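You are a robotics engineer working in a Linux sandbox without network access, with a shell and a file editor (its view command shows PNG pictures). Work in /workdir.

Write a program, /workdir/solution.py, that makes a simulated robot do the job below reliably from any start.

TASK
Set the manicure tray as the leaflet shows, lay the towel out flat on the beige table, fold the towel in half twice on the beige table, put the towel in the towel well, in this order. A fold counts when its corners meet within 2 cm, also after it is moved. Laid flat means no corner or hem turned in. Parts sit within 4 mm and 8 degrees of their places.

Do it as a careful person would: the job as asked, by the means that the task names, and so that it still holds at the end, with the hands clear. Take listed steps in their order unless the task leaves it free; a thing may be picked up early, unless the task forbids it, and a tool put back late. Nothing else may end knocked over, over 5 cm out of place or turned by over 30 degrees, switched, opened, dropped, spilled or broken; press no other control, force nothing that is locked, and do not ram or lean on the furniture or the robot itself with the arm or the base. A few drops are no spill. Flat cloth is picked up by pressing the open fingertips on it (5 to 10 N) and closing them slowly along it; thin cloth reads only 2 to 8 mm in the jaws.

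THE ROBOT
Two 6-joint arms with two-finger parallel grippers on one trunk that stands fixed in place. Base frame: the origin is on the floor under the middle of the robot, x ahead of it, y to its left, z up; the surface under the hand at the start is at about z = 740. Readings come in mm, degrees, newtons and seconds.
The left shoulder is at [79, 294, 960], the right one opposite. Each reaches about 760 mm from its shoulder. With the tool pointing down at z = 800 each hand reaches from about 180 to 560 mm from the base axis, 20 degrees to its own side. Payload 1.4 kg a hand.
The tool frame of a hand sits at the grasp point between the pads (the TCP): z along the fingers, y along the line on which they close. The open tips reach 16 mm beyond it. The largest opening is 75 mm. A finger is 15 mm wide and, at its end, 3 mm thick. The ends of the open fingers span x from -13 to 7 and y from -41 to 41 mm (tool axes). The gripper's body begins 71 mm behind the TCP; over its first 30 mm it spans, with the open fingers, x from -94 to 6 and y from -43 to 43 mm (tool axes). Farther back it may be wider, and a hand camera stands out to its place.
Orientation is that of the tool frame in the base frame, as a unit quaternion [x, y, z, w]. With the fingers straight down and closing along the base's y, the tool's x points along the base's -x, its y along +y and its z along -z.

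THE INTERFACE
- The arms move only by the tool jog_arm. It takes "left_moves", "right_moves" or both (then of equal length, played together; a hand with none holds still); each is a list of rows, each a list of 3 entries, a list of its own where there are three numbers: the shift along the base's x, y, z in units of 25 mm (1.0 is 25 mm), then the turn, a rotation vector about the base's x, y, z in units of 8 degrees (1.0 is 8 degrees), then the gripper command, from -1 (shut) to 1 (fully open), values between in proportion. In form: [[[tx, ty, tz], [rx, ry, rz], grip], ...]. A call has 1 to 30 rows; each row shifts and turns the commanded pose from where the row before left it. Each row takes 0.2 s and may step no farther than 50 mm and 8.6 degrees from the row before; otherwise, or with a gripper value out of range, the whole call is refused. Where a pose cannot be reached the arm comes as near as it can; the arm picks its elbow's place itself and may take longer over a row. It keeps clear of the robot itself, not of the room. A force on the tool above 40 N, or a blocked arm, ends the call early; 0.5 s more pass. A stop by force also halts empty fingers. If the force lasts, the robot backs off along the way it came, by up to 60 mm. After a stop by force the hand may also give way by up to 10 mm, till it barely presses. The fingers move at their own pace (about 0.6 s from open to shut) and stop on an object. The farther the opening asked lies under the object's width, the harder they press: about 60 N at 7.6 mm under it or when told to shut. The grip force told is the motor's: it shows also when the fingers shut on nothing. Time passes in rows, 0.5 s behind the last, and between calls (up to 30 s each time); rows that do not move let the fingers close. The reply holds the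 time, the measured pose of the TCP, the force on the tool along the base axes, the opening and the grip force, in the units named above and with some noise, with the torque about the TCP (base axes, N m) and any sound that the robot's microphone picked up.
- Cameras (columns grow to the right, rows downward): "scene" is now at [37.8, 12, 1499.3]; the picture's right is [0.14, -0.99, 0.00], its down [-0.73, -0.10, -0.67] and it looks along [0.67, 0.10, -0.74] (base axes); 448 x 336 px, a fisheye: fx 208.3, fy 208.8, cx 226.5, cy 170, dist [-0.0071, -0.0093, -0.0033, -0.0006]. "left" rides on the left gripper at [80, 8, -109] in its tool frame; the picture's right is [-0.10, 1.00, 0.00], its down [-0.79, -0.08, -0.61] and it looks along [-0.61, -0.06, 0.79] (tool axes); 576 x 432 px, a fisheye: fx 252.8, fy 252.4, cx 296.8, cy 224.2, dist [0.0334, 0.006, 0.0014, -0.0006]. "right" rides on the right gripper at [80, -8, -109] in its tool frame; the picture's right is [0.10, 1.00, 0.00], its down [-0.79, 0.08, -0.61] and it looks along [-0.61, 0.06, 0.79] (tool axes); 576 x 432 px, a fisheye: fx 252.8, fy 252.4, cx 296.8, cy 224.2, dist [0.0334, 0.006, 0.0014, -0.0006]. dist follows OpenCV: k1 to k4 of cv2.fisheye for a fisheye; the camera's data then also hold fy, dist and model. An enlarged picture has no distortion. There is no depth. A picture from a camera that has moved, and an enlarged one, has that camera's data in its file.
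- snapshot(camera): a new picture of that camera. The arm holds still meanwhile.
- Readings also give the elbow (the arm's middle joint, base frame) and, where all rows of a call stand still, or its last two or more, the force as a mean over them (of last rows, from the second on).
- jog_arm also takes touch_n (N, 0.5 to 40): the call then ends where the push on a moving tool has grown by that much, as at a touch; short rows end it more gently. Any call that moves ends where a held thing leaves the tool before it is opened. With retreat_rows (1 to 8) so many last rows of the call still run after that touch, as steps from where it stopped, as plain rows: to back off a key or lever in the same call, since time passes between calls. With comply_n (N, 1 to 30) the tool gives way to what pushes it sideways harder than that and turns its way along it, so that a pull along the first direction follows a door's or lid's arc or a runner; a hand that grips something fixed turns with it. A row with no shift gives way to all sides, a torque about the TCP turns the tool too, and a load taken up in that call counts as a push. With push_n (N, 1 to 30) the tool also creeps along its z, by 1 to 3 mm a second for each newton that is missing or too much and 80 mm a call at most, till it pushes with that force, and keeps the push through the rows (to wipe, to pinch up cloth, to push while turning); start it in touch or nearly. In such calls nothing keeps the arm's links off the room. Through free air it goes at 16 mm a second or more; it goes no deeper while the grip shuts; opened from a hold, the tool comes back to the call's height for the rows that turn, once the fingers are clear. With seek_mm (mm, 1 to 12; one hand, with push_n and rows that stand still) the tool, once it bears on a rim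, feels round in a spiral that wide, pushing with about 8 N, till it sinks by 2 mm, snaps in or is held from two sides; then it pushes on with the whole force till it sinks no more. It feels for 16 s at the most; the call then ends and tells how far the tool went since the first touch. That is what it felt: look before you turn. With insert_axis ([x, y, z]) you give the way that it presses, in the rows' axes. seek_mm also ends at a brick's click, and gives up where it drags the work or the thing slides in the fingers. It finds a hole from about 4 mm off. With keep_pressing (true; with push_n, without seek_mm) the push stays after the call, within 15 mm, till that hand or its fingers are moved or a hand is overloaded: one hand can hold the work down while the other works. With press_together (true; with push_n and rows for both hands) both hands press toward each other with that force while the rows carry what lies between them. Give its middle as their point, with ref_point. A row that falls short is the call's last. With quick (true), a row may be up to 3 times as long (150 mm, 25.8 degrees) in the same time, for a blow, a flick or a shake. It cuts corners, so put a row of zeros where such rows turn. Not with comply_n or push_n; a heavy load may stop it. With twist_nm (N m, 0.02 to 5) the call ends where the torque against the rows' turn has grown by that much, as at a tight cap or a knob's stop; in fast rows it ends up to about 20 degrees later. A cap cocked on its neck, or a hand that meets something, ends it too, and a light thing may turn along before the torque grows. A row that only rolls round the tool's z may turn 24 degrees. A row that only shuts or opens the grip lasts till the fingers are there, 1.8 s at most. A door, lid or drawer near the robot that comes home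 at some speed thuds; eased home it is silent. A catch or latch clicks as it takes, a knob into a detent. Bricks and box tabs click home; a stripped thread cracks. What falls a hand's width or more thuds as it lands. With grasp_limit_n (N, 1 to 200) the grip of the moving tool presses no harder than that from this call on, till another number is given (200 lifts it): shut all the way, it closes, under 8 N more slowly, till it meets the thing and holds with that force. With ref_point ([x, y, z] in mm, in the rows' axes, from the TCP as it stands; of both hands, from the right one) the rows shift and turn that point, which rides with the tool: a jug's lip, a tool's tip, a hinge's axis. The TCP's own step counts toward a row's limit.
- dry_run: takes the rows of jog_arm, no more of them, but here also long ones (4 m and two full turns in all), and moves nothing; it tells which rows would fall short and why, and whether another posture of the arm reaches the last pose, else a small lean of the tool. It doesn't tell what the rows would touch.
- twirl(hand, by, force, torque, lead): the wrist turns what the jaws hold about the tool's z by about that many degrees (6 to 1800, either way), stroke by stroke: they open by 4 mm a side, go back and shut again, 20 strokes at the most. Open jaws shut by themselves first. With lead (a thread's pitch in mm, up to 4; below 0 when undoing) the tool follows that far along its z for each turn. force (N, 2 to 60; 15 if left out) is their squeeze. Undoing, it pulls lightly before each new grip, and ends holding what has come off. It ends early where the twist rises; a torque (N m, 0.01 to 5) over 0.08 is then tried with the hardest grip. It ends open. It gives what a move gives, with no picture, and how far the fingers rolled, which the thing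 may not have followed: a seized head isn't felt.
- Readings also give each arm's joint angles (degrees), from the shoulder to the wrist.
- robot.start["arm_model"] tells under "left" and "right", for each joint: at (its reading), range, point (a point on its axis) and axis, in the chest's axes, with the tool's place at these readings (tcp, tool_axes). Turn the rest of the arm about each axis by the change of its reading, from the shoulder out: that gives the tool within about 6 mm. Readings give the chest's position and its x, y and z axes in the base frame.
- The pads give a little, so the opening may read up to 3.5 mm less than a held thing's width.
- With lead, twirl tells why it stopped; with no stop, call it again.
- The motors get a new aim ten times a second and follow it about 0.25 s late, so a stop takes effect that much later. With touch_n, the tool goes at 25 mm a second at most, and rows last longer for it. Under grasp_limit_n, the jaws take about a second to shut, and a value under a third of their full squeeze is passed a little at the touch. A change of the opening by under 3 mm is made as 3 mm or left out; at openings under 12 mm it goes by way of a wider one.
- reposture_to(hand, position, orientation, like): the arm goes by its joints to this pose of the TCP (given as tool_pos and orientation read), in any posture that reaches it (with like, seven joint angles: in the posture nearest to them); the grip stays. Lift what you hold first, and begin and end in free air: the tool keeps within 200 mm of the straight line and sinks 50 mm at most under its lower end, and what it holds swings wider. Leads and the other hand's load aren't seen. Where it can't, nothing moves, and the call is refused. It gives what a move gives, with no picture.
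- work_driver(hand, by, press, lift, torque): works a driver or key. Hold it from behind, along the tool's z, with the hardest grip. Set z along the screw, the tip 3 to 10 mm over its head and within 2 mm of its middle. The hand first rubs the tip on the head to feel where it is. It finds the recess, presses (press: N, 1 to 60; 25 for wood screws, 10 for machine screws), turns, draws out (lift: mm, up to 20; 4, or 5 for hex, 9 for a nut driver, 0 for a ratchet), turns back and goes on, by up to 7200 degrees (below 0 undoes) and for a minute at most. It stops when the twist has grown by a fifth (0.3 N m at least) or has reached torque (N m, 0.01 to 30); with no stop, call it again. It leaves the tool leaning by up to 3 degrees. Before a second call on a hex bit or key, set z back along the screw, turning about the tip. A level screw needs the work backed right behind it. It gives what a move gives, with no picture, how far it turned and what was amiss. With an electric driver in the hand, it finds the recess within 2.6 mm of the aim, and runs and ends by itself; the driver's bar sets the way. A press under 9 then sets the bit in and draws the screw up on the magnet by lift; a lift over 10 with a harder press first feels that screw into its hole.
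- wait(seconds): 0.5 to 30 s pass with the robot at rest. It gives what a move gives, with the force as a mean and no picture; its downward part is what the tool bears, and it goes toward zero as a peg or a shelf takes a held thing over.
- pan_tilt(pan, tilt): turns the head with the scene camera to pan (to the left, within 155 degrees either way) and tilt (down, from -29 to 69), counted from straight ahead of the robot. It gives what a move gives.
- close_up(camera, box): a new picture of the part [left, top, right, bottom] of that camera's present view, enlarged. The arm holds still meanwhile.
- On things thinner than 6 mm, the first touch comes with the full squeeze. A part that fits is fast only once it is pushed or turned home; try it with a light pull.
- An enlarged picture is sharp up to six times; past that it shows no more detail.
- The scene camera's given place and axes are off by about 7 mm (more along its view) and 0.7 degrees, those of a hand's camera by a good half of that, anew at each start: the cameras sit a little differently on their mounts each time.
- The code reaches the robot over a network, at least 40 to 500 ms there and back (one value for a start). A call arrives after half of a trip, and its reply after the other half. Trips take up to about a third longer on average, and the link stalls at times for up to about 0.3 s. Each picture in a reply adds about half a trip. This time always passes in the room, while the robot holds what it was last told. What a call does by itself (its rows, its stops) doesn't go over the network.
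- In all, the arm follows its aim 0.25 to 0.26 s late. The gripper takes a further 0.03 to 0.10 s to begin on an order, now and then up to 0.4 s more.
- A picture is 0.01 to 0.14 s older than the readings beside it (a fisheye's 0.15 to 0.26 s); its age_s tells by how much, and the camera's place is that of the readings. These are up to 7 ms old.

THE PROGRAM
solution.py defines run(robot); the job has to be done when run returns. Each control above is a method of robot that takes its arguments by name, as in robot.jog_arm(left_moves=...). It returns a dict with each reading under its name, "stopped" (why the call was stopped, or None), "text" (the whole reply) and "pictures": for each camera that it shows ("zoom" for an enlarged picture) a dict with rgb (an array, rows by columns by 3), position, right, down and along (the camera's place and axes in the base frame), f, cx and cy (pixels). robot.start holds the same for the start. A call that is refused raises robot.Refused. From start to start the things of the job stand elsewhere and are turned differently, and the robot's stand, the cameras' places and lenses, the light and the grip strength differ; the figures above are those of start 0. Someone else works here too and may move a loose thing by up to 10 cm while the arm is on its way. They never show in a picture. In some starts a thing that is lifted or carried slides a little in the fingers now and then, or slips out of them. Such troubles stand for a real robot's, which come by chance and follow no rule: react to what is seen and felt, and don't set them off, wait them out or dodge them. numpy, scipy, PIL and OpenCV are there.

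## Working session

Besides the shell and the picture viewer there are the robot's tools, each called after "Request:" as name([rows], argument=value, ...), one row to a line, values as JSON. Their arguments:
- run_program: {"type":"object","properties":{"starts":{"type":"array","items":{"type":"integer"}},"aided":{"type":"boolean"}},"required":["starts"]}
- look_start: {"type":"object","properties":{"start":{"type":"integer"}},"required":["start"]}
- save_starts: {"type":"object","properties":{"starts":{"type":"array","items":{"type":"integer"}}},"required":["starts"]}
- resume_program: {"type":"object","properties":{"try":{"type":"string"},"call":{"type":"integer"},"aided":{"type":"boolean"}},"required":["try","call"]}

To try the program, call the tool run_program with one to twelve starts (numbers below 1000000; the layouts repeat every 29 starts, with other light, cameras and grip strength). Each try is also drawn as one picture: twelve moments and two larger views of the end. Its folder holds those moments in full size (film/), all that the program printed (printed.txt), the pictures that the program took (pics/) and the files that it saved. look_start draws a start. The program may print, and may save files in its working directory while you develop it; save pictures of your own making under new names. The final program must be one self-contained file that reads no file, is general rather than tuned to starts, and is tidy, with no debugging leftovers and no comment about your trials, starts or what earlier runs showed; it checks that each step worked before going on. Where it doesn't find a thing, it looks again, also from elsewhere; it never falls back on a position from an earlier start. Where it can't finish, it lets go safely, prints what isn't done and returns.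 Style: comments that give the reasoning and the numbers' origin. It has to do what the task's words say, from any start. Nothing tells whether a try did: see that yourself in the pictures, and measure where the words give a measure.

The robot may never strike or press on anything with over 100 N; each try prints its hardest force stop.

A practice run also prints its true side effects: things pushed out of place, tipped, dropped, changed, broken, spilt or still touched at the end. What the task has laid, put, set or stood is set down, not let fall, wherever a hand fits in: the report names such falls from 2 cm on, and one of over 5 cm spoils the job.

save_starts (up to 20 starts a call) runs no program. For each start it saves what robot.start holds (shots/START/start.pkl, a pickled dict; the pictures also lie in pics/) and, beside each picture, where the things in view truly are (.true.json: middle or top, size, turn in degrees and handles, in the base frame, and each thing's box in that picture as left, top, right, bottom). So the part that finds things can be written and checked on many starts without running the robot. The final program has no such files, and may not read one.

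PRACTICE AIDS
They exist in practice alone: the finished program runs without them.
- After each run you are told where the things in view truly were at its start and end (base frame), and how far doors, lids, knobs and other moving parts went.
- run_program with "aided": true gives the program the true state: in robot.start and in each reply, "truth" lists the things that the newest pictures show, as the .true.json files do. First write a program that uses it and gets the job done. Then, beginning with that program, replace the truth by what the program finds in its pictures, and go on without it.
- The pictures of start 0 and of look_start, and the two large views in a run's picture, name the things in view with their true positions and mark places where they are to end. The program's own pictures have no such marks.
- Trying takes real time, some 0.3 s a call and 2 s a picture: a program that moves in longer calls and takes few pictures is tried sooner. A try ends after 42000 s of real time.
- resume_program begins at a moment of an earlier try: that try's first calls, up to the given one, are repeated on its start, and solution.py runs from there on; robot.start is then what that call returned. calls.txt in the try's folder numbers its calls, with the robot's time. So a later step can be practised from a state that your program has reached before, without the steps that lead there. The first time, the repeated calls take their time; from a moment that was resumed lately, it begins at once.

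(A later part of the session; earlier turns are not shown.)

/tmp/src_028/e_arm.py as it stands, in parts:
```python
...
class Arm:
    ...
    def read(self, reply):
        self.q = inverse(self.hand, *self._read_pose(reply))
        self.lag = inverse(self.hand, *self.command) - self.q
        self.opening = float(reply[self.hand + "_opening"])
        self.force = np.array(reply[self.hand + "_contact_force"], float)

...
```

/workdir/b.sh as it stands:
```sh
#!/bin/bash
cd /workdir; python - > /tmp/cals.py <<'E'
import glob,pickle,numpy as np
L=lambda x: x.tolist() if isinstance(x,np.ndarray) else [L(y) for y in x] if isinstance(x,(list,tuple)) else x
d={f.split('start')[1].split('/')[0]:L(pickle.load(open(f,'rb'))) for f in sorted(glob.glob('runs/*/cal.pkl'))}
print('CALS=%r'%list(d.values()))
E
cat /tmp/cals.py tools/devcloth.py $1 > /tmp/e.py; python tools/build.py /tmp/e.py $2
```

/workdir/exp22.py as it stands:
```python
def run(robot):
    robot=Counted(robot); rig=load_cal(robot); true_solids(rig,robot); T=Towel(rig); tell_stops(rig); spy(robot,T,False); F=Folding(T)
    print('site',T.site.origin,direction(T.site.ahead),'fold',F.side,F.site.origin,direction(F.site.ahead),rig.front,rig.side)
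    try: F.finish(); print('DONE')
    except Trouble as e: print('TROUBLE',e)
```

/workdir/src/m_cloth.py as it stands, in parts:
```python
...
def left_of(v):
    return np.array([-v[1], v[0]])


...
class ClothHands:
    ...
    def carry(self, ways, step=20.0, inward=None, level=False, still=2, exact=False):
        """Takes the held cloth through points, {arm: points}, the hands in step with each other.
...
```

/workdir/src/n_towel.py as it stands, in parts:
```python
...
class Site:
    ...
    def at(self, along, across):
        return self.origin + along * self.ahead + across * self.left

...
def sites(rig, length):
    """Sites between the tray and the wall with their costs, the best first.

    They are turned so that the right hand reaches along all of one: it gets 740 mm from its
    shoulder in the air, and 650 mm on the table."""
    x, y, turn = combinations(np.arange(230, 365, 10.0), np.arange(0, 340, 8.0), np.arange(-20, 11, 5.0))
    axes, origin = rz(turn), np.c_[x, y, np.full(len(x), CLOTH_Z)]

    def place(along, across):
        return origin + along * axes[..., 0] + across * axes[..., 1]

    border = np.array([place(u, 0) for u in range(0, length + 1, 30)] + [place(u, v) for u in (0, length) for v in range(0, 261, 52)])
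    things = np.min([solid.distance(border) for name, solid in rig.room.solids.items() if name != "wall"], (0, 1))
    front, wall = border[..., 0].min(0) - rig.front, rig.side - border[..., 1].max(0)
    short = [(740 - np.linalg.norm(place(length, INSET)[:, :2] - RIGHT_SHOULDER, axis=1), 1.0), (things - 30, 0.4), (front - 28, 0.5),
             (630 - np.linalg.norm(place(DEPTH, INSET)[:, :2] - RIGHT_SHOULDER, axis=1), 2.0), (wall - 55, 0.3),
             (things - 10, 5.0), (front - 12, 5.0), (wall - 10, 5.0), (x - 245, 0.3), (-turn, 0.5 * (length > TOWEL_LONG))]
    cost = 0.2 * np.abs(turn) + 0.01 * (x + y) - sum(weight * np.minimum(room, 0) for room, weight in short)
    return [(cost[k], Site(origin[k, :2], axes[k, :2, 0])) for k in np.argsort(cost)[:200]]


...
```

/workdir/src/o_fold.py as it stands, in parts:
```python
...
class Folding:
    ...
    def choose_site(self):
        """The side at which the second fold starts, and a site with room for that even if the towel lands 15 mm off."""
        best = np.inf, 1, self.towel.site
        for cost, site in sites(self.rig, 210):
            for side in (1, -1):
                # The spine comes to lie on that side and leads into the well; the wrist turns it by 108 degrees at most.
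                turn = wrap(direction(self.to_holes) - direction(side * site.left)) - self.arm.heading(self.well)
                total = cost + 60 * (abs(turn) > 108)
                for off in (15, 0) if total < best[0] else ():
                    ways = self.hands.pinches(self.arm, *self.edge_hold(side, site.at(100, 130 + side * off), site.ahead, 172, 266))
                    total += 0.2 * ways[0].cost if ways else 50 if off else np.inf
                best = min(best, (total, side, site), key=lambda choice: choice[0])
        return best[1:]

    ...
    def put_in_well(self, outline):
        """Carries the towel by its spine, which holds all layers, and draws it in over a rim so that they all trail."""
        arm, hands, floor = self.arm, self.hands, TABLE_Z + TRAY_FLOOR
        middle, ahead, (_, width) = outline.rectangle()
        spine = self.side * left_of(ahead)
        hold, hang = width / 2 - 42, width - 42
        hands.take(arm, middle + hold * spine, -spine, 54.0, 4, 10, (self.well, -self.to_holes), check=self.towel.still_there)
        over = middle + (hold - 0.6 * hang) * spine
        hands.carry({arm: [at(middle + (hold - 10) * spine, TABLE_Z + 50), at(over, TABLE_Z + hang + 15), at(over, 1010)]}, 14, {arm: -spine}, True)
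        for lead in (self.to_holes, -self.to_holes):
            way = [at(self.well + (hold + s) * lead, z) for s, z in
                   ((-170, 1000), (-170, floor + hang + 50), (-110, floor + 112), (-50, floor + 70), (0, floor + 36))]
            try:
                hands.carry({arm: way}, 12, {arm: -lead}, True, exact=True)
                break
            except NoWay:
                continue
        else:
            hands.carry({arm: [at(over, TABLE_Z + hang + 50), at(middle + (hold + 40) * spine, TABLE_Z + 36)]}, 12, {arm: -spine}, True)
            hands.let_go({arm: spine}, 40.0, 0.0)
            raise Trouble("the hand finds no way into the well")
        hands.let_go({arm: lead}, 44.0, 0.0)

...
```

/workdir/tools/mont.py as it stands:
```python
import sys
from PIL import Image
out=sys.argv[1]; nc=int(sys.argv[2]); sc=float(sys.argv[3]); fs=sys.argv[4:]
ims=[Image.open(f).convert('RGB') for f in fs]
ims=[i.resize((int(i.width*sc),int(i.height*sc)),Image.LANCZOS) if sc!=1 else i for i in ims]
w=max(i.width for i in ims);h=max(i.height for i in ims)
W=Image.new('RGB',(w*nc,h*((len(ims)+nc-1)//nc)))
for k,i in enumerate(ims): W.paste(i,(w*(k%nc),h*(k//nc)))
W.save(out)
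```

```bash
cd /workdir && python - <<'E'
s=open('src/n_towel.py').read()
s=s.replace("""    cost = 0.2 * np.abs(turn) + 0.01 * (x + y) - sum(""","""    cost = 0.3 * np.abs(turn) + 0.05 * x + 0.01 * y - sum(""")
open('src/n_towel.py','w').write(s)
s=open('src/o_fold.py').read()
s=s.replace("""                # The spine comes to lie on that side and leads into the well; the wrist turns it by 108 degrees at most.
""","""                # The spine comes to lie on that side. It had better lead into the well toward the holes, which
                # it can if the wrist has to turn by less than 108 degrees for that.
""").replace("total = cost + 60 * (abs(turn) > 108)","total = cost + 25 * (abs(turn) > 108)").replace("total += 0.2 * ways[0].cost","total += 0.12 * ways[0].cost")
old=s[s.index("        for lead in (self.to_holes, -self.to_holes):"):s.index("            try:\n                hands.carry({arm: way}, 12")]
new='''        # Coming from the holes' side, the towel brushes over the low parts and keeps 25 mm farther from the pusher.
        for lead, aside in ((self.to_holes, np.zeros(2)), (-self.to_holes, left_of(self.to_holes))):
            way = [at(self.well + (hold + s) * lead + k * aside, z) for s, k, z in
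                   ((-170, 25, 1000), (-170, 25, floor + hang + 50), (-110, 22, floor + 112), (-50, 6, floor + 70), (0, 2, floor + 36))]
'''
s=s.replace(old,new)
open('src/o_fold.py','w').write(s)
E
./b.sh exp22.py; (python /tmp/pt.py 2 4 12 14 25 0 7 > /tmp/o1 2>&1 & python /tmp/pt.py 11 16 19 21 26 27 17 > /tmp/o2 2>&1; wait); cat /tmp/o1 /tmp/o2; cat st.sh
```

```text
2 -1 [280. 152.] 0 cpu 28 ['shift', 'lay_toward']
4 1 [310. 192.] 0 cpu 28 ['turn_over 196 73', 'lay_toward']
12 -1 [240. 192.] 0 cpu 48 ['turn_over 196 73', 'lay_toward']
14 -1 [270. 200.] 0 cpu 26 ['shift', 'lay_toward']
25 -1 [300. 176.] 0 cpu 33 ['turn_over 196 74', 'lay_toward']
0 1 [250. 168.] 0 cpu 26 ['turn_over 196 73', 'lay_toward']
7 -1 [250. 248.] 0 cpu 20 ['shift', 'lay_toward']
11 -1 [250. 232.] 0 cpu 24 ['turn_over 196 74', 'lay_toward']
16 1 [250. 152.] 0 cpu 26 ['turn_over 196 76', 'lay_toward']
19 1 [250. 136.] 0 cpu 25 ['turn_over 196 74', 'lay_toward']
21 -1 [250. 248.] 0 cpu 26 ['turn_over 196 75', 'lay_toward']
26 1 [250. 144.] 0 cpu 26 ['turn_over 196 74', 'lay_toward']
27 -1 [290. 272.] 0 cpu 17 ['shift', 'lay_toward']
17 1 [300. 168.] -5 cpu 22 ['turn_over 196 73', 'lay_toward']
#!/bin/bash
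# st.sh [cols] [scale] [glob]: logs and own pictures of the latest batch
cd /workdir; n=$(ls runs | tail -1 | cut -c1-3); date; for d in runs/${n}_*; do echo "== $d"; grep -v '^DBG calib' $d/log.txt | cut -c1-${W:-220} | tail -${L:-40}; tail -3 $d/printed.txt; done; python tools/mont.py v/m.png ${1:-6} ${2:-0.7} $(ls runs/${n}_*/${3:-t*}.png)
```

Request:
run_program(starts=[19,2,11,16,25,26], aided=true)

```text
start 19: the program ran to its end; ended at 364 s after 125 calls; force stops 0; side effects: none; picture: runs/037_start19/film.png
truly, at the start (base frame, mm): manicure tray middle [430.0, -27.0, 752.0], turned -97.0 degrees; hand lotion bottle middle [353.0, -473.0, 789.0], turned -71.0 degrees; cleanser bottle middle [503.0, -442.0, 782.0], turned 173.0 degrees; shine block middle [339.0, -259.0, 790.0], turned 156.0 degrees; salon file middle [523.0, -215.0, 805.0], turned -90.0 degrees; soaking cup middle [265.0, -266.0, 769.0], turned -77.0 degrees; cuticle cream jar middle [468.0, -218.0, 770.0], turned -88.0 degrees; dappen pot middle [557.0, -302.0, 766.0], turned -144.0 degrees; cuticle pusher middle [375.0, -295.0, 806.0], turned -90.0 degrees; towel middle [460.0, 303.0, 762.0], its own corners [[560.0, 357.0, 744.0], [469.0, 311.0, 743.0], [300.0, 265.0, 758.0], [513.0, 375.0, 754.0]], 29% lying open; beige table top [627.0, -390.0, 740.0], turned -90.0 degrees; towel well top [368.0, -19.0, 746.0], turned -97.0 degrees; manicure board middle [410.0, -255.0, 754.0], turned -90.0 degrees
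truly, at the end (base frame, mm): manicure tray middle [430.0, -27.0, 752.0], turned -97.0 degrees; hand lotion bottle middle [353.0, -473.0, 789.0], turned -71.0 degrees; cleanser bottle middle [503.0, -442.0, 782.0], turned 173.0 degrees; shine block middle [339.0, -259.0, 790.0], turned 156.0 degrees; salon file middle [523.0, -215.0, 805.0], turned -90.0 degrees; soaking cup middle [265.0, -266.0, 769.0], turned -77.0 degrees; cuticle cream jar middle [468.0, -218.0, 770.0], turned -88.0 degrees; dappen pot middle [557.0, -302.0, 766.0], turned -144.0 degrees; cuticle pusher middle [375.0, -295.0, 806.0], turned -90.0 degrees; towel middle [355.0, -17.0, 763.0], its own corners [[283.0, 47.0, 782.0], [291.0, 57.0, 767.0], [294.0, 65.0, 755.0], [300.0, 52.0, 780.0]], 24% lying open; beige table top [627.0, -390.0, 740.0], turned -90.0 degrees; towel well top [368.0, -19.0, 746.0], turned -97.0 degrees

start 2: the program ran to its end; ended at 1516 s after 548 calls; force stops 0; side effects: set towel is still touched; picture: runs/037_start2/film.png
truly, at the start (base frame, mm): manicure tray middle [395.0, -58.0, 752.0], turned -5.0 degrees; hand lotion bottle middle [490.0, -350.0, 797.0], turned 58.0 degrees; cleanser bottle middle [382.0, -529.0, 782.0], turned 90.0 degrees; shine block middle [285.0, -410.0, 790.0], turned -176.0 degrees; salon file middle [466.0, -303.0, 805.0], turned -89.0 degrees; soaking cup middle [197.0, -516.0, 761.0], turned 81.0 degrees; cuticle cream jar middle [536.0, -460.0, 762.0], turned -140.0 degrees; dappen pot middle [444.0, -489.0, 758.0], turned -60.0 degrees; cuticle pusher middle [319.0, -385.0, 806.0], turned -89.0 degrees; towel middle [360.0, 171.0, 764.0], its own corners [[473.0, 206.0, 745.0], [372.0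, 177.0, 743.0], [197.0, 188.0, 755.0], [425.0, 215.0, 757.0]], 28% lying open; beige table top [577.0, -490.0, 740.0], turned -90.0 degrees; towel well top [390.0, -120.0, 746.0], turned -5.0 degrees; manicure board middle [354.0, -344.0, 754.0], turned -89.0 degrees
truly, at the end (base frame, mm): manicure tray middle [395.0, -58.0, 752.0], turned -5.0 degrees; hand lotion bottle middle [490.0, -350.0, 797.0], turned 58.0 degrees; cleanser bottle middle [382.0, -529.0, 782.0], turned 90.0 degrees; shine block middle [285.0, -410.0, 790.0], turned -176.0 degrees; salon file middle [466.0, -303.0, 805.0], turned -89.0 degrees; soaking cup middle [197.0, -516.0, 761.0], turned 81.0 degrees; cuticle cream jar middle [536.0, -460.0, 762.0], turned -140.0 degrees; dappen pot middle [444.0, -489.0, 758.0], turned -60.0 degrees; cuticle pusher middle [319.0, -385.0, 806.0], turned -89.0 degrees; towel middle [579.0, 234.0, 762.0], its own corners [[535.0, 267.0, 795.0], [628.0, 326.0, 747.0], [511.0, 312.0, 743.0], [577.0, 300.0, 767.0]], 23% lying open; towel well top [390.0, -120.0, 746.0], turned -5.0 degrees; manicure tray leaflet middle [714.0, -244.0, 873.0], turned -83.0 degrees

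start 11: the program ran to its end; ended at 1420 s after 546 calls; force stops 0; side effects: none; picture: runs/037_start11/film.png
truly, at the start (base frame, mm): manicure tray middle [427.0, 31.0, 752.0], turned 169.0 degrees; hand lotion bottle middle [463.0, -464.0, 789.0], turned 178.0 degrees; cleanser bottle middle [624.0, -253.0, 782.0], turned -70.0 degrees; shine block middle [366.0, -492.0, 782.0], turned -173.0 degrees; salon file middle [523.0, -215.0, 805.0], turned -90.0 degrees; soaking cup middle [609.0, -359.0, 761.0], turned -146.0 degrees; cuticle cream jar middle [390.0, -396.0, 762.0], turned 166.0 degrees; dappen pot middle [291.0, -265.0, 766.0], turned -54.0 degrees; cuticle pusher middle [375.0, -295.0, 806.0], turned -90.0 degrees; towel middle [410.0, 258.0, 764.0], its own corners [[506.0, 312.0, 744.0], [418.0, 260.0, 743.0], [259.0, 213.0, 747.0], [461.0, 342.0, 747.0]], 29% lying open; beige table top [627.0, -390.0, 740.0], turned -90.0 degrees; towel well top [439.0, 92.0, 746.0], turned 169.0 degrees; manicure board middle [410.0, -255.0, 754.0], turned -90.0 degrees
truly, at the end (base frame, mm): manicure tray middle [427.0, 31.0, 752.0], turned 169.0 degrees; hand lotion bottle middle [463.0, -464.0, 789.0], turned 178.0 degrees; cleanser bottle middle [624.0, -253.0, 782.0], turned -70.0 degrees; shine block middle [366.0, -492.0, 782.0], turned -173.0 degrees; salon file middle [523.0, -215.0, 805.0], turned -90.0 degrees; soaking cup middle [609.0, -359.0, 761.0], turned -146.0 degrees; cuticle cream jar middle [390.0, -396.0, 762.0], turned 166.0 degrees; dappen pot middle [291.0, -265.0, 766.0], turned -54.0 degrees; cuticle pusher middle [375.0, -295.0, 806.0], turned -90.0 degrees; towel middle [449.0, 317.0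, 753.0], its own corners [[560.0, 367.0, 753.0], [395.0, 205.0, 748.0], [501.0, 250.0, 759.0], [577.0, 362.0, 745.0]], 38% lying open; beige table top [627.0, -390.0, 740.0], turned -90.0 degrees; towel well top [439.0, 92.0, 746.0], turned 169.0 degrees

start 16: the program ran to its end; ended at 330 s after 127 calls; force stops 0; side effects: none; picture: runs/037_start16/film.png
truly, at the start (base frame, mm): manicure tray middle [414.0, -6.0, 752.0], turned -79.0 degrees; hand lotion bottle middle [270.0, -291.0, 797.0], turned 104.0 degrees; cleanser bottle middle [592.0, -247.0, 755.0], turned -90.0 degrees; shine block middle [439.0, -470.0, 782.0], turned 2.0 degrees; salon file middle [512.0, -210.0, 805.0], turned -90.0 degrees; soaking cup middle [504.0, -409.0, 761.0], turned 66.0 degrees; cuticle cream jar middle [289.0, -209.0, 770.0], turned -90.0 degrees; dappen pot middle [585.0, -328.0, 758.0], turned -136.0 degrees; cuticle pusher middle [365.0, -291.0, 806.0], turned -90.0 degrees; towel middle [384.0, 307.0, 763.0], its own corners [[495.0, 340.0, 745.0], [401.0, 313.0, 743.0], [221.0, 313.0, 751.0], [448.0, 366.0, 752.0]], 28% lying open; beige table top [627.0, -390.0, 740.0], turned -90.0 degrees; towel well top [353.0, -18.0, 746.0], turned -79.0 degrees; manicure board middle [400.0, -251.0, 754.0], turned -90.0 degrees
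truly, at the end (base frame, mm): manicure tray middle [414.0, -6.0, 752.0], turned -79.0 degrees; hand lotion bottle middle [270.0, -291.0, 797.0], turned 104.0 degrees; cleanser bottle middle [592.0, -247.0, 755.0], turned -90.0 degrees; shine block middle [439.0, -470.0, 782.0], turned 2.0 degrees; salon file middle [512.0, -210.0, 805.0], turned -90.0 degrees; soaking cup middle [504.0, -409.0, 761.0], turned 66.0 degrees; cuticle cream jar middle [289.0, -209.0, 770.0], turned -90.0 degrees; dappen pot middle [585.0, -328.0, 758.0], turned -136.0 degrees; cuticle pusher middle [365.0, -291.0, 806.0], turned -90.0 degrees; towel middle [342.0, -16.0, 759.0], its own corners [[265.0, 43.0, 763.0], [259.0, 47.0, 754.0], [263.0, 55.0, 749.0], [282.0, 55.0, 772.0]], 27% lying open; beige table top [627.0, -390.0, 740.0], turned -90.0 degrees; towel well top [353.0, -18.0, 746.0], turned -79.0 degrees

start 25: the program ran to its end; ended at 1555 s after 583 calls; force stops 0; side effects: none; picture: runs/037_start25/film.png
truly, at the start (base frame, mm): manicure tray middle [508.0, -10.0, 752.0], turned -1.0 degrees; hand lotion bottle middle [351.0, -535.0, 789.0], turned 96.0 degrees; cleanser bottle middle [530.0, -276.0, 790.0], turned 29.0 degrees; shine block middle [528.0, -445.0, 752.0], turned 0.0 degrees; salon file middle [573.0, -265.0, 805.0], turned -90.0 degrees; soaking cup middle [312.0, -436.0, 761.0], turned -35.0 degrees; cuticle cream jar middle [379.0, -240.0, 770.0], turned 88.0 degrees; dappen pot middle [612.0, -430.0, 758.0], turned -22.0 degrees; cuticle pusher middle [425.0, -345.0, 806.0], turned -90.0 degrees; towel middle [517.0, 248.0, 763.0], its own corners [[613.0, 309.0, 744.0], [527.0, 258.0, 743.0], [357.0,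 207.0, 747.0], [568.0, 321.0, 763.0]], 29% lying open; beige table top [678.0, -440.0, 740.0], turned -90.0 degrees; towel well top [507.0, -72.0, 746.0], turned -1.0 degrees; manicure board middle [460.0, -305.0, 754.0], turned -90.0 degrees
truly, at the end (base frame, mm): manicure tray middle [508.0, -10.0, 752.0], turned -1.0 degrees; hand lotion bottle middle [351.0, -535.0, 789.0], turned 96.0 degrees; cleanser bottle middle [530.0, -276.0, 790.0], turned 29.0 degrees; shine block middle [528.0, -445.0, 752.0], turned 0.0 degrees; salon file middle [573.0, -265.0, 805.0], turned -90.0 degrees; soaking cup middle [312.0, -436.0, 761.0], turned -35.0 degrees; cuticle cream jar middle [379.0, -240.0, 770.0], turned 88.0 degrees; dappen pot middle [612.0, -430.0, 758.0], turned -22.0 degrees; cuticle pusher middle [425.0, -345.0, 806.0], turned -90.0 degrees; towel middle [490.0, 243.0, 751.0], its own corners [[547.0, 357.0, 743.0], [643.0, 166.0, 744.0], [524.0, 340.0, 750.0], [300.0, 277.0, 743.0]], 48% lying open; beige table top [678.0, -440.0, 740.0], turned -90.0 degrees; towel well top [507.0, -72.0, 746.0], turned -1.0 degrees

start 26: the program ran to its end; ended at 372 s after 131 calls; force stops 0; side effects: none; picture: runs/037_start26/film.png
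truly, at the start (base frame, mm): manicure tray middle [434.0, -7.0, 752.0], turned -80.0 degrees; hand lotion bottle middle [588.0, -310.0, 789.0], turned -178.0 degrees; cleanser bottle middle [239.0, -229.0, 782.0], turned -165.0 degrees; shine block middle [476.0, -379.0, 782.0], turned 127.0 degrees; salon file middle [523.0, -215.0, 805.0], turned -90.0 degrees; soaking cup middle [357.0, -506.0, 761.0], turned 7.0 degrees; cuticle cream jar middle [609.0, -484.0, 762.0], turned -92.0 degrees; dappen pot middle [365.0, -249.0, 766.0], turned 33.0 degrees; cuticle pusher middle [375.0, -295.0, 806.0], turned -90.0 degrees; towel middle [428.0, 185.0, 763.0], its own corners [[524.0, 246.0, 744.0], [437.0, 194.0, 743.0], [268.0, 146.0, 753.0], [479.0, 257.0, 765.0]], 28% lying open; beige table top [627.0, -390.0, 740.0], turned -90.0 degrees; towel well top [373.0, -17.0, 746.0], turned -80.0 degrees; manicure board middle [410.0, -255.0, 754.0], turned -90.0 degrees
truly, at the end (base frame, mm): manicure tray middle [434.0, -7.0, 752.0], turned -80.0 degrees; hand lotion bottle middle [588.0, -310.0, 789.0], turned -178.0 degrees; cleanser bottle middle [239.0, -229.0, 782.0], turned -165.0 degrees; shine block middle [476.0, -379.0, 782.0], turned 127.0 degrees; salon file middle [523.0, -215.0, 805.0], turned -90.0 degrees; soaking cup middle [357.0, -506.0, 761.0], turned 7.0 degrees; cuticle cream jar middle [609.0, -484.0, 762.0], turned -92.0 degrees; dappen pot middle [365.0, -249.0, 766.0], turned 33.0 degrees; cuticle pusher middle [375.0, -295.0, 806.0], turned -90.0 degrees; towel middle [361.0, -11.0, 760.0], its own corners [[291.0, 44.0, 774.0], [272.0, 40.0, 774.0], [275.0, 51.0, 767.0], [317.0, 65.0, 771.0]], 28% lying open; beige table top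 [627.0, -390.0, 740.0], turned -90.0 degrees; towel well top [373.0, -17.0, 746.0], turned -80.0 degrees
```

```bash
cd /workdir; for s in 19 16 26; do echo == $s; cut -c1-230 runs/037_start$s/log.txt; done; python tools/mont.py v/m.png 7 0.7 runs/037_start{19,16,26}/t*.png
```

```text
== 19
site [250. 144.] 0.0 fold 1 [250. 136.] 0.0 210.0 527.0
None call 9 t 11 [[557, 359, 744], [466, 313, 743], [297, 266, 758], [510, 377, 754]] open 0.29 top 808.0 sides [101 175 239  51] area 257 rect [282. 127.]
 pinch left [483.5 343.6] L 2 op 56.0 cost 3 yaw 20 tilt 10 -> 7.4
 pinch right [342.6 258.7] L 1 op 54.0 cost 18 yaw 55 tilt 38 -> 5.9
turn_over call 37 t 106 [[323, 374, 745], [347, 128, 743], [534, 140, 753], [557, 396, 752]] open 0.79 top 760.0 sides [247 187 257 235] area 704 rect [295. 266.]
 pinch left [363.3 360.4] L 1 op 54.0 cost 4 yaw -79 tilt 10 -> 4.0
 pinch right [386.1 143.6] L 1 op 54.0 cost 5 yaw -270 tilt 20 -> 5.9
lay_toward call 65 t 189 [[262, 409, 743], [253, 160, 743], [590, 144, 743], [595, 403, 747]] open 1.0 top 748.0 sides [249 337 259 333] area 868 rect [341. 263.]
 pinch left [302.  392.1] L 1 op 54.0 cost 3 yaw -83 tilt 10 -> 4.3
 pinch right [294.8 169.3] L 1 op 54.0 cost 5 yaw -267 tilt 10 -> 4.0
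first_fold call 95 t 272 [[262, 367, 752], [292, 118, 749], [286, 120, 743], [263, 377, 744]] open 0.52 top 758.0 sides [250   8 258  12] area 444 rect [175. 266.]
   GAPS [251. 248.  10.   6. 261. 258.] [[-3, 248], [6, -2], [0, 0], [-1, 258]] [752 749 743 744]
 pinch left [299.4 341.3] L 2 op 58.0 cost 1 yaw 5 tilt 0 -> 8.4
second_fold call 108 t 307 [[278, 122, 769], [288, 118, 748], [282, 121, 743], [286, 135, 784]] open 0.27 top 789.0 sides [23  8 43 21] area 227 rect [177. 136.]
   GAPS [11.  4. 15.  7. 17. 15.] [[-4, 1], [6, -4], [0, 0], [6, 13]] [769 748 743 784]
 pinch left [358.8 219.2] L 4 op 54.0 cost 0 yaw 6 tilt 0 -> 9.3
put_in_well call 125 t 362 [[281, 48, 782], [289, 58, 767], [292, 66, 755], [298, 53, 780]] open 0.24 top 794.0 sides [19 14 28 17] area 201 rect [140. 164.]
   GAPS [13. 21. 18.  9. 10. 14.] [[-10, -19], [-3, -8], [0, 0], [7, -13]] [782 767 755 780]
DONE
== 16
site [250. 176.] 0.0 fold 1 [250. 160.] 0.0 204.0 535.0
None call 9 t 9 [[488, 348, 745], [394, 319, 743], [214, 315, 751], [440, 373, 752]] open 0.28 top 806.0 sides [ 97 180 233  54] area 238 rect [281. 122.]
 pinch left [413.6 344.8] L 2 op 56.0 cost 6 yaw 6 tilt 10 -> 5.7
 pinch right [261.9 309.1] L 1 op 54.0 cost 43 yaw 79 tilt 44 -> 3.4
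  STOP the arm stopped: row 11 (row 11: joint 4 at its end (1 is at the shoulder); short by 15.0 mm and 0.0 degrees) [('left', [11.0, 78.0, -72.0, -3.0, 17.0, 73.0], {'arm': 39}), ('right', [51.0, 74.0, -58.0, -55.0, 10.0, 49.0], 
Towel: the arm stopped: row 11 (row 11: joint 4 at its end (1 is at the shoulder); short by 15.0 mm and 0.0 degrees)
turn_over call 42 t 100 [[321, 449, 745], [319, 196, 743], [433, 209, 748], [506, 445, 749]] open 0.71 top 764.0 sides [253 114 247 184] area 619 rect [261. 277.]
 pinch left [365.7 433.6] L 1 op 54.0 cost 6 yaw -84 tilt 10 -> 4.2
 pinch right [362.  208.9] L 1 op 54.0 cost 11 yaw 86 tilt 30 -> 3.8
lay_toward call 68 t 171 [[251, 436, 743], [246, 186, 743], [582, 173, 749], [587, 429, 748]] open 1.0 top 749.0 sides [250 335 256 336] area 879 rect [342. 263.]
 pinch left [295.9 421.4] L 1 op 54.0 cost 13 yaw -73 tilt 10 -> 4.6
 pinch right [290.4 198.1] L 1 op 54.0 cost 5 yaw 84 tilt 20 -> 6.5
first_fold call 98 t 250 [[253, 387, 750], [276, 136, 750], [276, 138, 743], [250, 391, 743]] open 0.52 top 759.0 sides [251   7 254   9] area 440 rect [173. 269.]
   GAPS [252. 250.   6.   2. 257. 255.] [[-6, 250], [0, -2], [0, 0], [-9, 255]] [750 750 743 743]
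 pinch left [293.  362.5] L 2 op 58.0 cost 6 yaw -6 tilt 10 -> 6.5
second_fold call 112 t 286 [[262, 142, 752], [270, 138, 748], [272, 140, 743], [260, 158, 766]] open 0.27 top 779.0 sides [ 9  5 31 21] area 230 rect [175. 139.]
   GAPS [ 9. 10. 16.  3. 22. 22.] [[-10, 2], [-2, -2], [0, 0], [-11, 18]] [752 748 743 766]
 pinch left [348.6 239.3] L 4 op 54.0 cost 0 yaw 3 tilt 0 -> 9.5
put_in_well call 127 t 329 [[264, 46, 763], [258, 50, 754], [262, 58, 749], [281, 58, 772]] open 0.27 top 783.0 sides [11 10 29 22] area 231 rect [143. 172.]
   GAPS [ 7. 12. 21.  9. 24. 19.] [[0, -12], [-5, -7], [0, 0], [19, -4]] [763 754 749 772]
DONE
== 26
site [250. 176.] 0.0 fold 1 [250. 160.] 0.0 192.0 535.0
None call 9 t 10 [[510, 255, 744], [424, 202, 743], [256, 152, 753], [465, 266, 765]] open 0.28 top 808.0 sides [101 175 238  50] area 255 rect [281. 127.]
 pinch left [439.7 230.5] L 2 op 56.0 cost 4 yaw 21 tilt 10 -> 2.7
 pinch right [301.2 147.6] L 1 op 54.0 cost 6 yaw 63 tilt 20 -> 5.8
turn_over call 36 t 107 [[275, 401, 744], [307, 149, 743], [540, 166, 749], [514, 417, 749]] open 0.86 top 756.0 sides [253 234 252 239] area 741 rect [297. 260.]
 pinch left [315.9 388.2] L 1 op 54.0 cost 6 yaw -77 tilt 10 -> 4.4
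 pinch right [344.2 165.9] L 1 op 54.0 cost 5 yaw -267 tilt 20 -> 4.1
lay_toward call 65 t 186 [[262, 440, 744], [242, 192, 743], [578, 161, 747], [592, 419, 746]] open 1.0 top 748.0 sides [249 336 258 330] area 868 rect [342. 263.]
 pinch left [301.  420.7] L 1 op 54.0 cost 3 yaw -87 tilt 0 -> 4.1
 pinch right [283.2 197.7] L 1 op 54.0 cost 11 yaw 78 tilt 30 -> 4.4
first_fold call 99 t 274 [[279, 410, 750], [295, 157, 750], [291, 156, 743], [275, 412, 743]] open 0.52 top 759.0 sides [253   8 256   8] area 444 rect [173. 266.]
   GAPS [253. 254.   4.   4. 256. 256.] [[2, 254], [4, 1], [0, 0], [-2, 256]] [750 750 743 743]
 pinch left [311.  378.3] L 2 op 58.0 cost 10 yaw -7 tilt 10 -> 4.1
second_fold call 113 t 311 [[289, 177, 760], [289, 161, 749], [288, 160, 743], [283, 204, 764]] open 0.28 top 784.0 sides [19  6 48 27] area 255 rect [175. 152.]
   GAPS [16. 17. 28.  1. 43. 44.] [[2, 17], [1, 1], [0, 0], [-3, 44]] [760 749 743 764]
 pinch left [364.5 272.1] L 4 op 54.0 cost 0 yaw 2 tilt 0 -> 7.5
put_in_well call 131 t 370 [[280, 50, 774], [261, 46, 774], [264, 57, 767], [306, 71, 771]] open 0.28 top 790.0 sides [19 13 44 33] area 235 rect [150. 167.]
   GAPS [19. 17. 33. 11. 51. 44.] [[14, -10], [-5, -10], [0, 0], [44, 6]] [774 774 767 771]
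DONE
```

```bash
cd /workdir && for s in 2 11 25; do echo == $s; grep -v '^ pinch' runs/037_start$s/log.txt | sed -E 's/\[\[.*\]\] open/ open/' | cut -c1-150 | head -24; done
```

```text
== 2
site [250. 136.] 0.0 fold -1 [250. 160.] 0.0 184.0 436.0
None call 9 t 10  open 0.28 top 811.0 sides [105 175 229  50] area 238 rect [281. 120.]
Towel: the right hand cannot get at the cloth
turn_over call 30 t 91  open 0.31 top 801.0 sides [ 97 165 221  36] area 268 rect [256. 137.]
shift call 43 t 123  open 0.33 top 795.0 sides [119 155 227  22] area 287 rect [261. 149.]
shift call 56 t 153  open 0.36 top 796.0 sides [146 150 220  19] area 316 rect [233. 189.]
turn_over call 84 t 235  open 0.32 top 807.0 sides [ 50 208 105  85] area 298 rect [166. 245.]
draw_out call 101 t 284  open 0.47 top 779.0 sides [216 158 190 128] area 396 rect [357. 157.]
shift call 114 t 314  open 0.47 top 779.0 sides [201 141 191 130] area 394 rect [355. 155.]
shift call 128 t 359  open 0.47 top 778.0 sides [197 136 190 130] area 388 rect [361. 153.]
turn_over call 161 t 449  open 0.39 top 788.0 sides [ 41 141  73 174] area 344 rect [188. 237.]
draw_out call 178 t 496  open 0.73 top 768.0 sides [198 264 160 223] area 626 rect [343. 255.]
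turn_over call 211 t 589  open 0.61 top 786.0 sides [179 165 168 333] area 540 rect [337. 202.]
Towel: the left hand got no cloth
turn_over call 239 t 668  open 0.61 top 786.0 sides [182 163 168 336] area 539 rect [339. 202.]
Towel: the left hand got no cloth
turn_over call 266 t 745  open 0.61 top 785.0 sides [188 158 168 337] area 540 rect [339. 203.]
Towel: the left hand got no cloth
draw_out call 292 t 808  open 0.61 top 785.0 sides [188 158 167 336] area 540 rect [339. 203.]
Towel: the left hand got no cloth
draw_out call 318 t 869  open 0.61 top 785.0 sides [188 159 167 335] area 540 rect [339. 203.]
Towel: the left hand got no cloth
draw_out call 344 t 936  open 0.61 top 785.0 sides [188 159 167 335] area 540 rect [339. 203.]
draw_out call 361 t 982  open 0.3 top 796.0 sides [ 75 141  92 157] area 252 rect [256. 142.]
== 11
site [250. 240.] -10.0 fold -1 [250. 240.] 0.0 208.0 530.0
None call 9 t 9  open 0.29 top 809.0 sides [102 165 239  54] area 247 rect [272. 129.]
turn_over call 37 t 91  open 0.76 top 756.0 sides [254 170 249 164] area 653 rect [258. 265.]
lay_toward call 66 t 171  open 1.0 top 749.0 sides [250 333 255 332] area 866 rect [341. 261.]
first_fold call 97 t 258  open 0.52 top 766.0 sides [251  20 255  17] area 452 rect [169. 287.]
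   GAPS [251. 270.  16.  19. 236. 255.] [[2, 270], [0, 19], [0, 0], [-2, 255]] [750 750 743 743]
draw_out call 115 t 304  open 0.34 top 782.0 sides [104  27 179 108] area 287 rect [214. 188.]
turn_over call 146 t 390  open 0.28 top 811.0 sides [124  59 126  60] area 229 rect [166. 190.]
shift call 160 t 426  open 0.31 top 794.0 sides [ 98  72 112  87] area 258 rect [170. 197.]
shift call 173 t 453  open 0.29 top 807.0 sides [102  99 104  96] area 239 rect [229. 148.]
draw_out call 189 t 496  open 0.7 top 768.0 sides [215 287 131 212] area 605 rect [414. 209.]
draw_out call 206 t 542  open 0.35 top 785.0 sides [179 136 155 182] area 297 rect [315. 148.]
shift call 220 t 577  open 0.37 top 785.0 sides [182 131 154 179] area 310 rect [320. 155.]
turn_over call 250 t 664  open 0.29 top 791.0 sides [176 119 123 174] area 246 rect [178. 231.]
draw_out call 266 t 708  open 0.38 top 785.0 sides [120 123 133 166] area 314 rect [287. 174.]
shift call 279 t 737  open 0.42 top 786.0 sides [105 130 147 186] area 371 rect [252. 196.]
shift call 293 t 770  open 0.43 top 780.0 sides [105 137 162 191] area 373 rect [270. 194.]
draw_out call 311 t 822  open 0.27 top 787.0 sides [81 83 46 90] area 234 rect [161. 195.]
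  STOP the arm stopped: row 1 (row 1: joint 4 at its end (1 is at the shoulder); short by 7.0 mm and 1.0 degrees) [('left', [34.0, -10.0, -13.0, -3.0,
Towel: the arm stopped: row 1 (row 1: joint 4 at its end (1 is at the shoulder); short by 7.0 mm and 1.0 degrees)
turn_over call 348 t 920  open 0.35 top 796.0 sides [199 208 142  46] area 310 rect [275. 184.]
Towel: the right hand got no cloth
turn_over call 384 t 1009  open 0.37 top 787.0 sides [187 188 153  56] area 314 rect [278. 174.]
draw_out call 404 t 1056  open 0.45 top 767.0 sides [201 122 222 135] area 383 rect [341. 159.]
== 25
site [280. 176.] -5.0 fold 1 [350. 144.] 10.0 266.0 472.0
None call 9 t 9  open 0.29 top 808.0 sides [ 99 177 240  50] area 266 rect [290. 129.]
  STOP the arm stopped: row 11 (row 11: the arm can't take that pose from this posture; short by 7.0 mm and 0.0 degrees) [('left', [6.0, 72.0, -74.0, 
Towel: the arm stopped: row 11 (row 11: the arm can't take that pose from this posture; short by 7.0 mm and 0.0 degrees)
turn_over call 41 t 104  open 0.77 top 757.0 sides [253 165 253 173] area 663 rect [259. 268.]
lay_toward call 70 t 181  open 1.0 top 747.0 sides [249 335 257 335] area 874 rect [341. 263.]
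first_fold call 105 t 276  open 0.52 top 757.0 sides [249   9 256   7] area 448 rect [175. 266.]
   GAPS [250. 258.   2.   9. 249. 257.] [[-2, 1], [-6, -248], [-1, -257], [0, 0]] [750 749 747 743]
  STOP the arm stopped: stopped in row 5 (left hand): the arm was blocked; the commanded pose is now the measured one [('left', [25.0, 19.0, 64.0, -11
Towel: the arm stopped: stopped in row 5 (left hand): the arm was blocked; the commanded pose is now the measured one
second_fold call 120 t 324  open 0.51 top 766.0 sides [234  11 249  10] area 439 rect [172. 265.]
   GAPS [235. 244.   5.  10. 240. 250.] [[3, 244], [-3, 9], [0, 0], [3, 250]] [752 748 743 743]
  STOP the arm stopped: row 6 (row 6: the arm would meet the robot's body; short by 5.0 mm and 1.0 degrees) [('left', [18.0, 20.0, 72.0, -134.0, 2.0, 
Towel: the arm stopped: row 6 (row 6: the arm would meet the robot's body; short by 5.0 mm and 1.0 degrees)
second_fold call 133 t 348  open 0.52 top 763.0 sides [242  11 257  10] area 445 rect [172. 266.]
   GAPS [243. 252.   5.  10. 248. 257.] [[4, 252], [-3, 9], [0, 0], [5, 257]] [752 748 743 743]
  STOP the arm stopped: row 6 (row 6: the arm would meet the robot's body; short by 8.0 mm and 2.0 degrees) [('left', [19.0, 20.0, 72.0, -135.0, 1.0, 
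Towel: the arm stopped: row 6 (row 6: the arm would meet the robot's body; short by 8.0 mm and 2.0 degrees)
second_fold call 145 t 371  open 0.52 top 760.0 sides [245  11 258  10] area 445 rect [172. 266.]
   GAPS [245. 254.   4.  10. 250. 258.] [[4, 254], [-5, 9], [0, 0], [4, 258]] [752 748 743 743]
draw_out call 162 t 419  open 0.39 top 774.0 sides [144  28 237  88] area 342 rect [178. 269.]
shift call 175 t 456  open 0.38 top 783.0 sides [138  54 235  79] area 336 rect [196. 240.]
turn_over call 205 t 555  open 0.26 top 797.0 sides [111  95 138 120] area 248 rect [177. 208.]
draw_out call 221 t 603  open 0.43 top 771.0 sides [204 110 193 101] area 373 rect [308. 151.]
```

View /workdir/v/m.png

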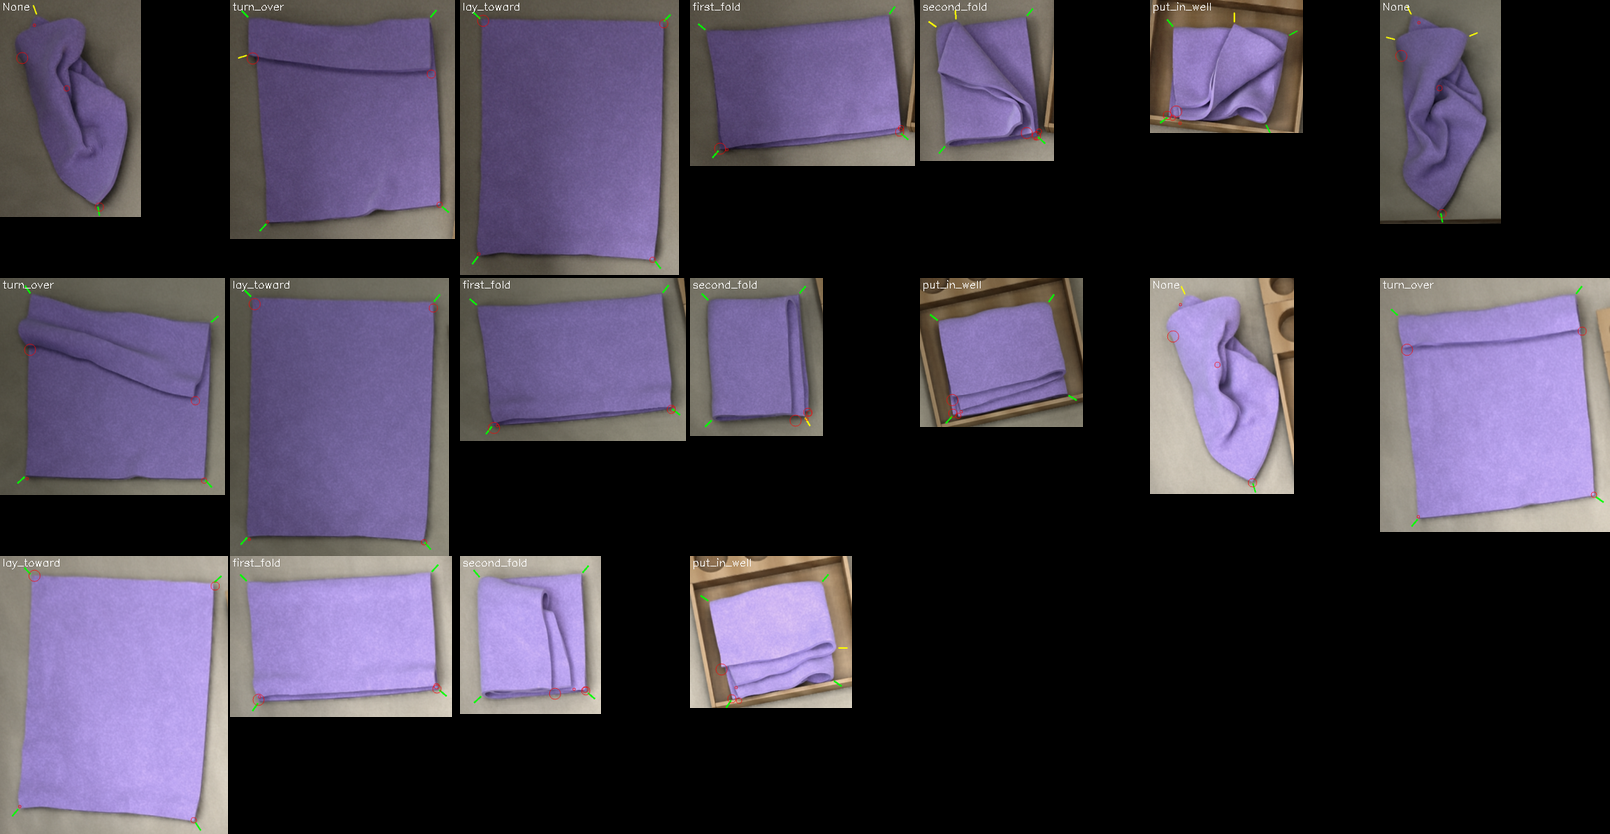

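```bash
cd /workdir && python tools/mont.py v/m2.png 9 0.6 runs/037_start2/t*.png; python tools/mont.py v/m3.png 9 0.6 runs/037_start11/t*.png;  python tools/mont.py v/m4.png 9 0.6 runs/037_start25/t*.png; grep -n STOP runs/037_start{25,16}/log.txt | cut -c1-420 | head; head -12 runs/037_start2/log.txt | cut -c1-200; head -16 runs/037_start11/log.txt | cut -c1-200
```

```text
runs/037_start25/log.txt:5:  STOP the arm stopped: row 11 (row 11: the arm can't take that pose from this posture; short by 7.0 mm and 0.0 degrees) [('left', [6.0, 72.0, -74.0, -16.0, 18.0, 54.0], {'wall': (27, 131), 'arm': 35}), ('right', [40.0, 76.0, -58.0, -65.0, 28.0, 39.0], {'tray': (43, 224), 'set lotion': (37, 199), 'set cleanser': (11, 199), 'set block': (21, 160), 'set file': (14, 198), 'set jar': (18, 224),
runs/037_start25/log.txt:16:  STOP the arm stopped: stopped in row 5 (left hand): the arm was blocked; the commanded pose is now the measured one [('left', [25.0, 19.0, 64.0, -119.0, -15.0, 11.0], {'wall': (19, 203), 'sill': (-2, 228), 'body0': (33, 224)}), ('right', [2.0, -46.0, 5.0, -35.0, -2.0, -0.0], {})]
runs/037_start25/log.txt:20:  STOP the arm stopped: row 6 (row 6: the arm would meet the robot's body; short by 5.0 mm and 1.0 degrees) [('left', [18.0, 20.0, 72.0, -134.0, 2.0, 10.0], {'wall': (17, 167), 'sill': (28, 226), 'body0': (22, 224)}), ('right', [2.0, -46.0, 5.0, -35.0, -2.0, -0.0], {})]
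runs/037_start25/log.txt:24:  STOP the arm stopped: row 6 (row 6: the arm would meet the robot's body; short by 8.0 mm and 2.0 degrees) [('left', [19.0, 20.0, 72.0, -135.0, 1.0, 9.0], {'wall': (14, 167), 'sill': (25, 226), 'body0': (22, 224)}), ('right', [2.0, -46.0, 5.0, -35.0, -2.0, -0.0], {})]
runs/037_start25/log.txt:75:  STOP the arm stopped: row 2 (row 2: the arm is stretched; short by 31.0 mm and 1.0 degrees) [('left', [9.0, 66.0, -49.0, -29.0, -0.0, 33.0], {'wall': (23, 167), 'sill': (29, 233)}), ('right', [42.0, 79.0, -74.0, -59.0, 25.0, 60.0], {'set file': (42, 224), 'set pusher': (31, 224)})]
runs/037_start16/log.txt:5:  STOP the arm stopped: row 11 (row 11: joint 4 at its end (1 is at the shoulder); short by 15.0 mm and 0.0 degrees) [('left', [11.0, 78.0, -72.0, -3.0, 17.0, 73.0], {'arm': 39}), ('right', [51.0, 74.0, -58.0, -55.0, 10.0, 49.0], {'set lotion': (28, 223), 'set cleanser': (38, 223), 'arm': 39})]
site [250. 136.] 0.0 fold -1 [250. 160.] 0.0 184.0 436.0
None call 9 t 10 [[465, 215, 745], [364, 184, 743], [189, 192, 755], [416, 223, 757]] open 0.28 top 811.0 sides [105 175 229  50] area 238 rect [281. 120.]
 pinch left [445.  200.9] L 0 op 48.0 cost 40 yaw -82 tilt 38 -> 2.6
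 pinch right [260.1 193.3] L 1 op 54.0 cost 37 yaw 75 tilt 30 -> 0.0
Towel: the right hand cannot get at the cloth
turn_over call 30 t 91 [[452, 215, 743], [362, 176, 743], [197, 191, 745], [416, 218, 753]] open 0.31 top 801.0 sides [ 97 165 221  36] area 268 rect [256. 137.]
 pinch left [425.3 214.4] L 0 op 48.0 cost 0 yaw 33 tilt 0 -> 8.3
shift call 43 t 123 [[535, 248, 747], [428, 195, 743], [290, 267, 747], [516, 252, 758]] open 0.33 top 795.0 sides [119 155 227  22] area 287 rect [261. 149.]
 pinch left [393. 156.] L 0 op 48.0 cost 0 yaw 79 tilt 0 -> 9.1
shift call 56 t 153 [[516, 255, 744], [420, 144, 743], [283, 206, 744], [498, 252, 751]] open 0.36 top 796.0 sides [146 150 220  19] area 316 rect [233. 189.]
 pinch left [325.3 218.9] L 1 op 54.0 cost 16 yaw -253 tilt 20 -> 3.6
 pinch right [445.1 148.9] L 1 op 54.0 cost 26 yaw -270 tilt 30 -> 8.6
site [250. 240.] -10.0 fold -1 [250. 240.] 0.0 208.0 530.0
None call 9 t 9 [[503, 319, 744], [416, 265, 743], [258, 216, 747], [458, 348, 747]] open 0.29 top 809.0 sides [102 165 239  54] area 247 rect [272. 129.]
 pinch left [433.7 312.5] L 2 op 56.0 cost 7 yaw 37 tilt 10 -> 3.6
 pinch right [304.7 217.5] L 1 op 54.0 cost 11 yaw 71 tilt 30 -> 6.4
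turn_over call 37 t 91 [[348, 486, 746], [308, 235, 743], [476, 204, 749], [508, 452, 749]] open 0.76 top 756.0 sides [254 170 249 164] area 653 rect [258. 265.]
 pinch left [388.8 464.4] L 1 op 54.0 cost 15 yaw 87 tilt 30 -> 6.4
 pinch right [351.5 241.7] L 1 op 54.0 cost 16 yaw 77 tilt 30 -> 4.4
lay_toward call 66 t 171 [[299, 493, 743], [251, 247, 743], [577, 175, 743], [626, 426, 747]] open 1.0 top 749.0 sides [250 333 255 332] area 866 rect [341. 261.]
 pinch left [339.6 470.1] L 1 op 54.0 cost 23 yaw -263 tilt 30 -> 4.0
 pinch right [294.4 249.8] L 1 op 54.0 cost 17 yaw 70 tilt 38 -> 6.4
first_fold call 97 t 258 [[257, 509, 750], [258, 258, 750], [258, 239, 743], [253, 494, 743]] open 0.52 top 766.0 sides [251  20 255  17] area 452 rect [169. 287.]
   GAPS [251. 270.  16.  19. 236. 255.] [[2, 270], [0, 19], [0, 0], [-2, 255]] [750 750 743 743]
 pinch left [387.2 472. ] L 1 op 60.0 cost 41 yaw -255 tilt 44 -> 4.4
draw_out call 115 t 304 [[448, 294, 769], [542, 338, 751], [553, 313, 751], [428, 188, 775]] open 0.34 top 782.0 sides [104  27 179 108] area 287 rect [214. 188.]
 pinch left [471.1 354.7] L 0 op 48.0 cost 6 yaw -269 tilt 10 -> 6.0
 pinch right [335.3 308.5] L 0 op 48.0 cost 155 yaw 65 tilt 44 -> 6.8
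```

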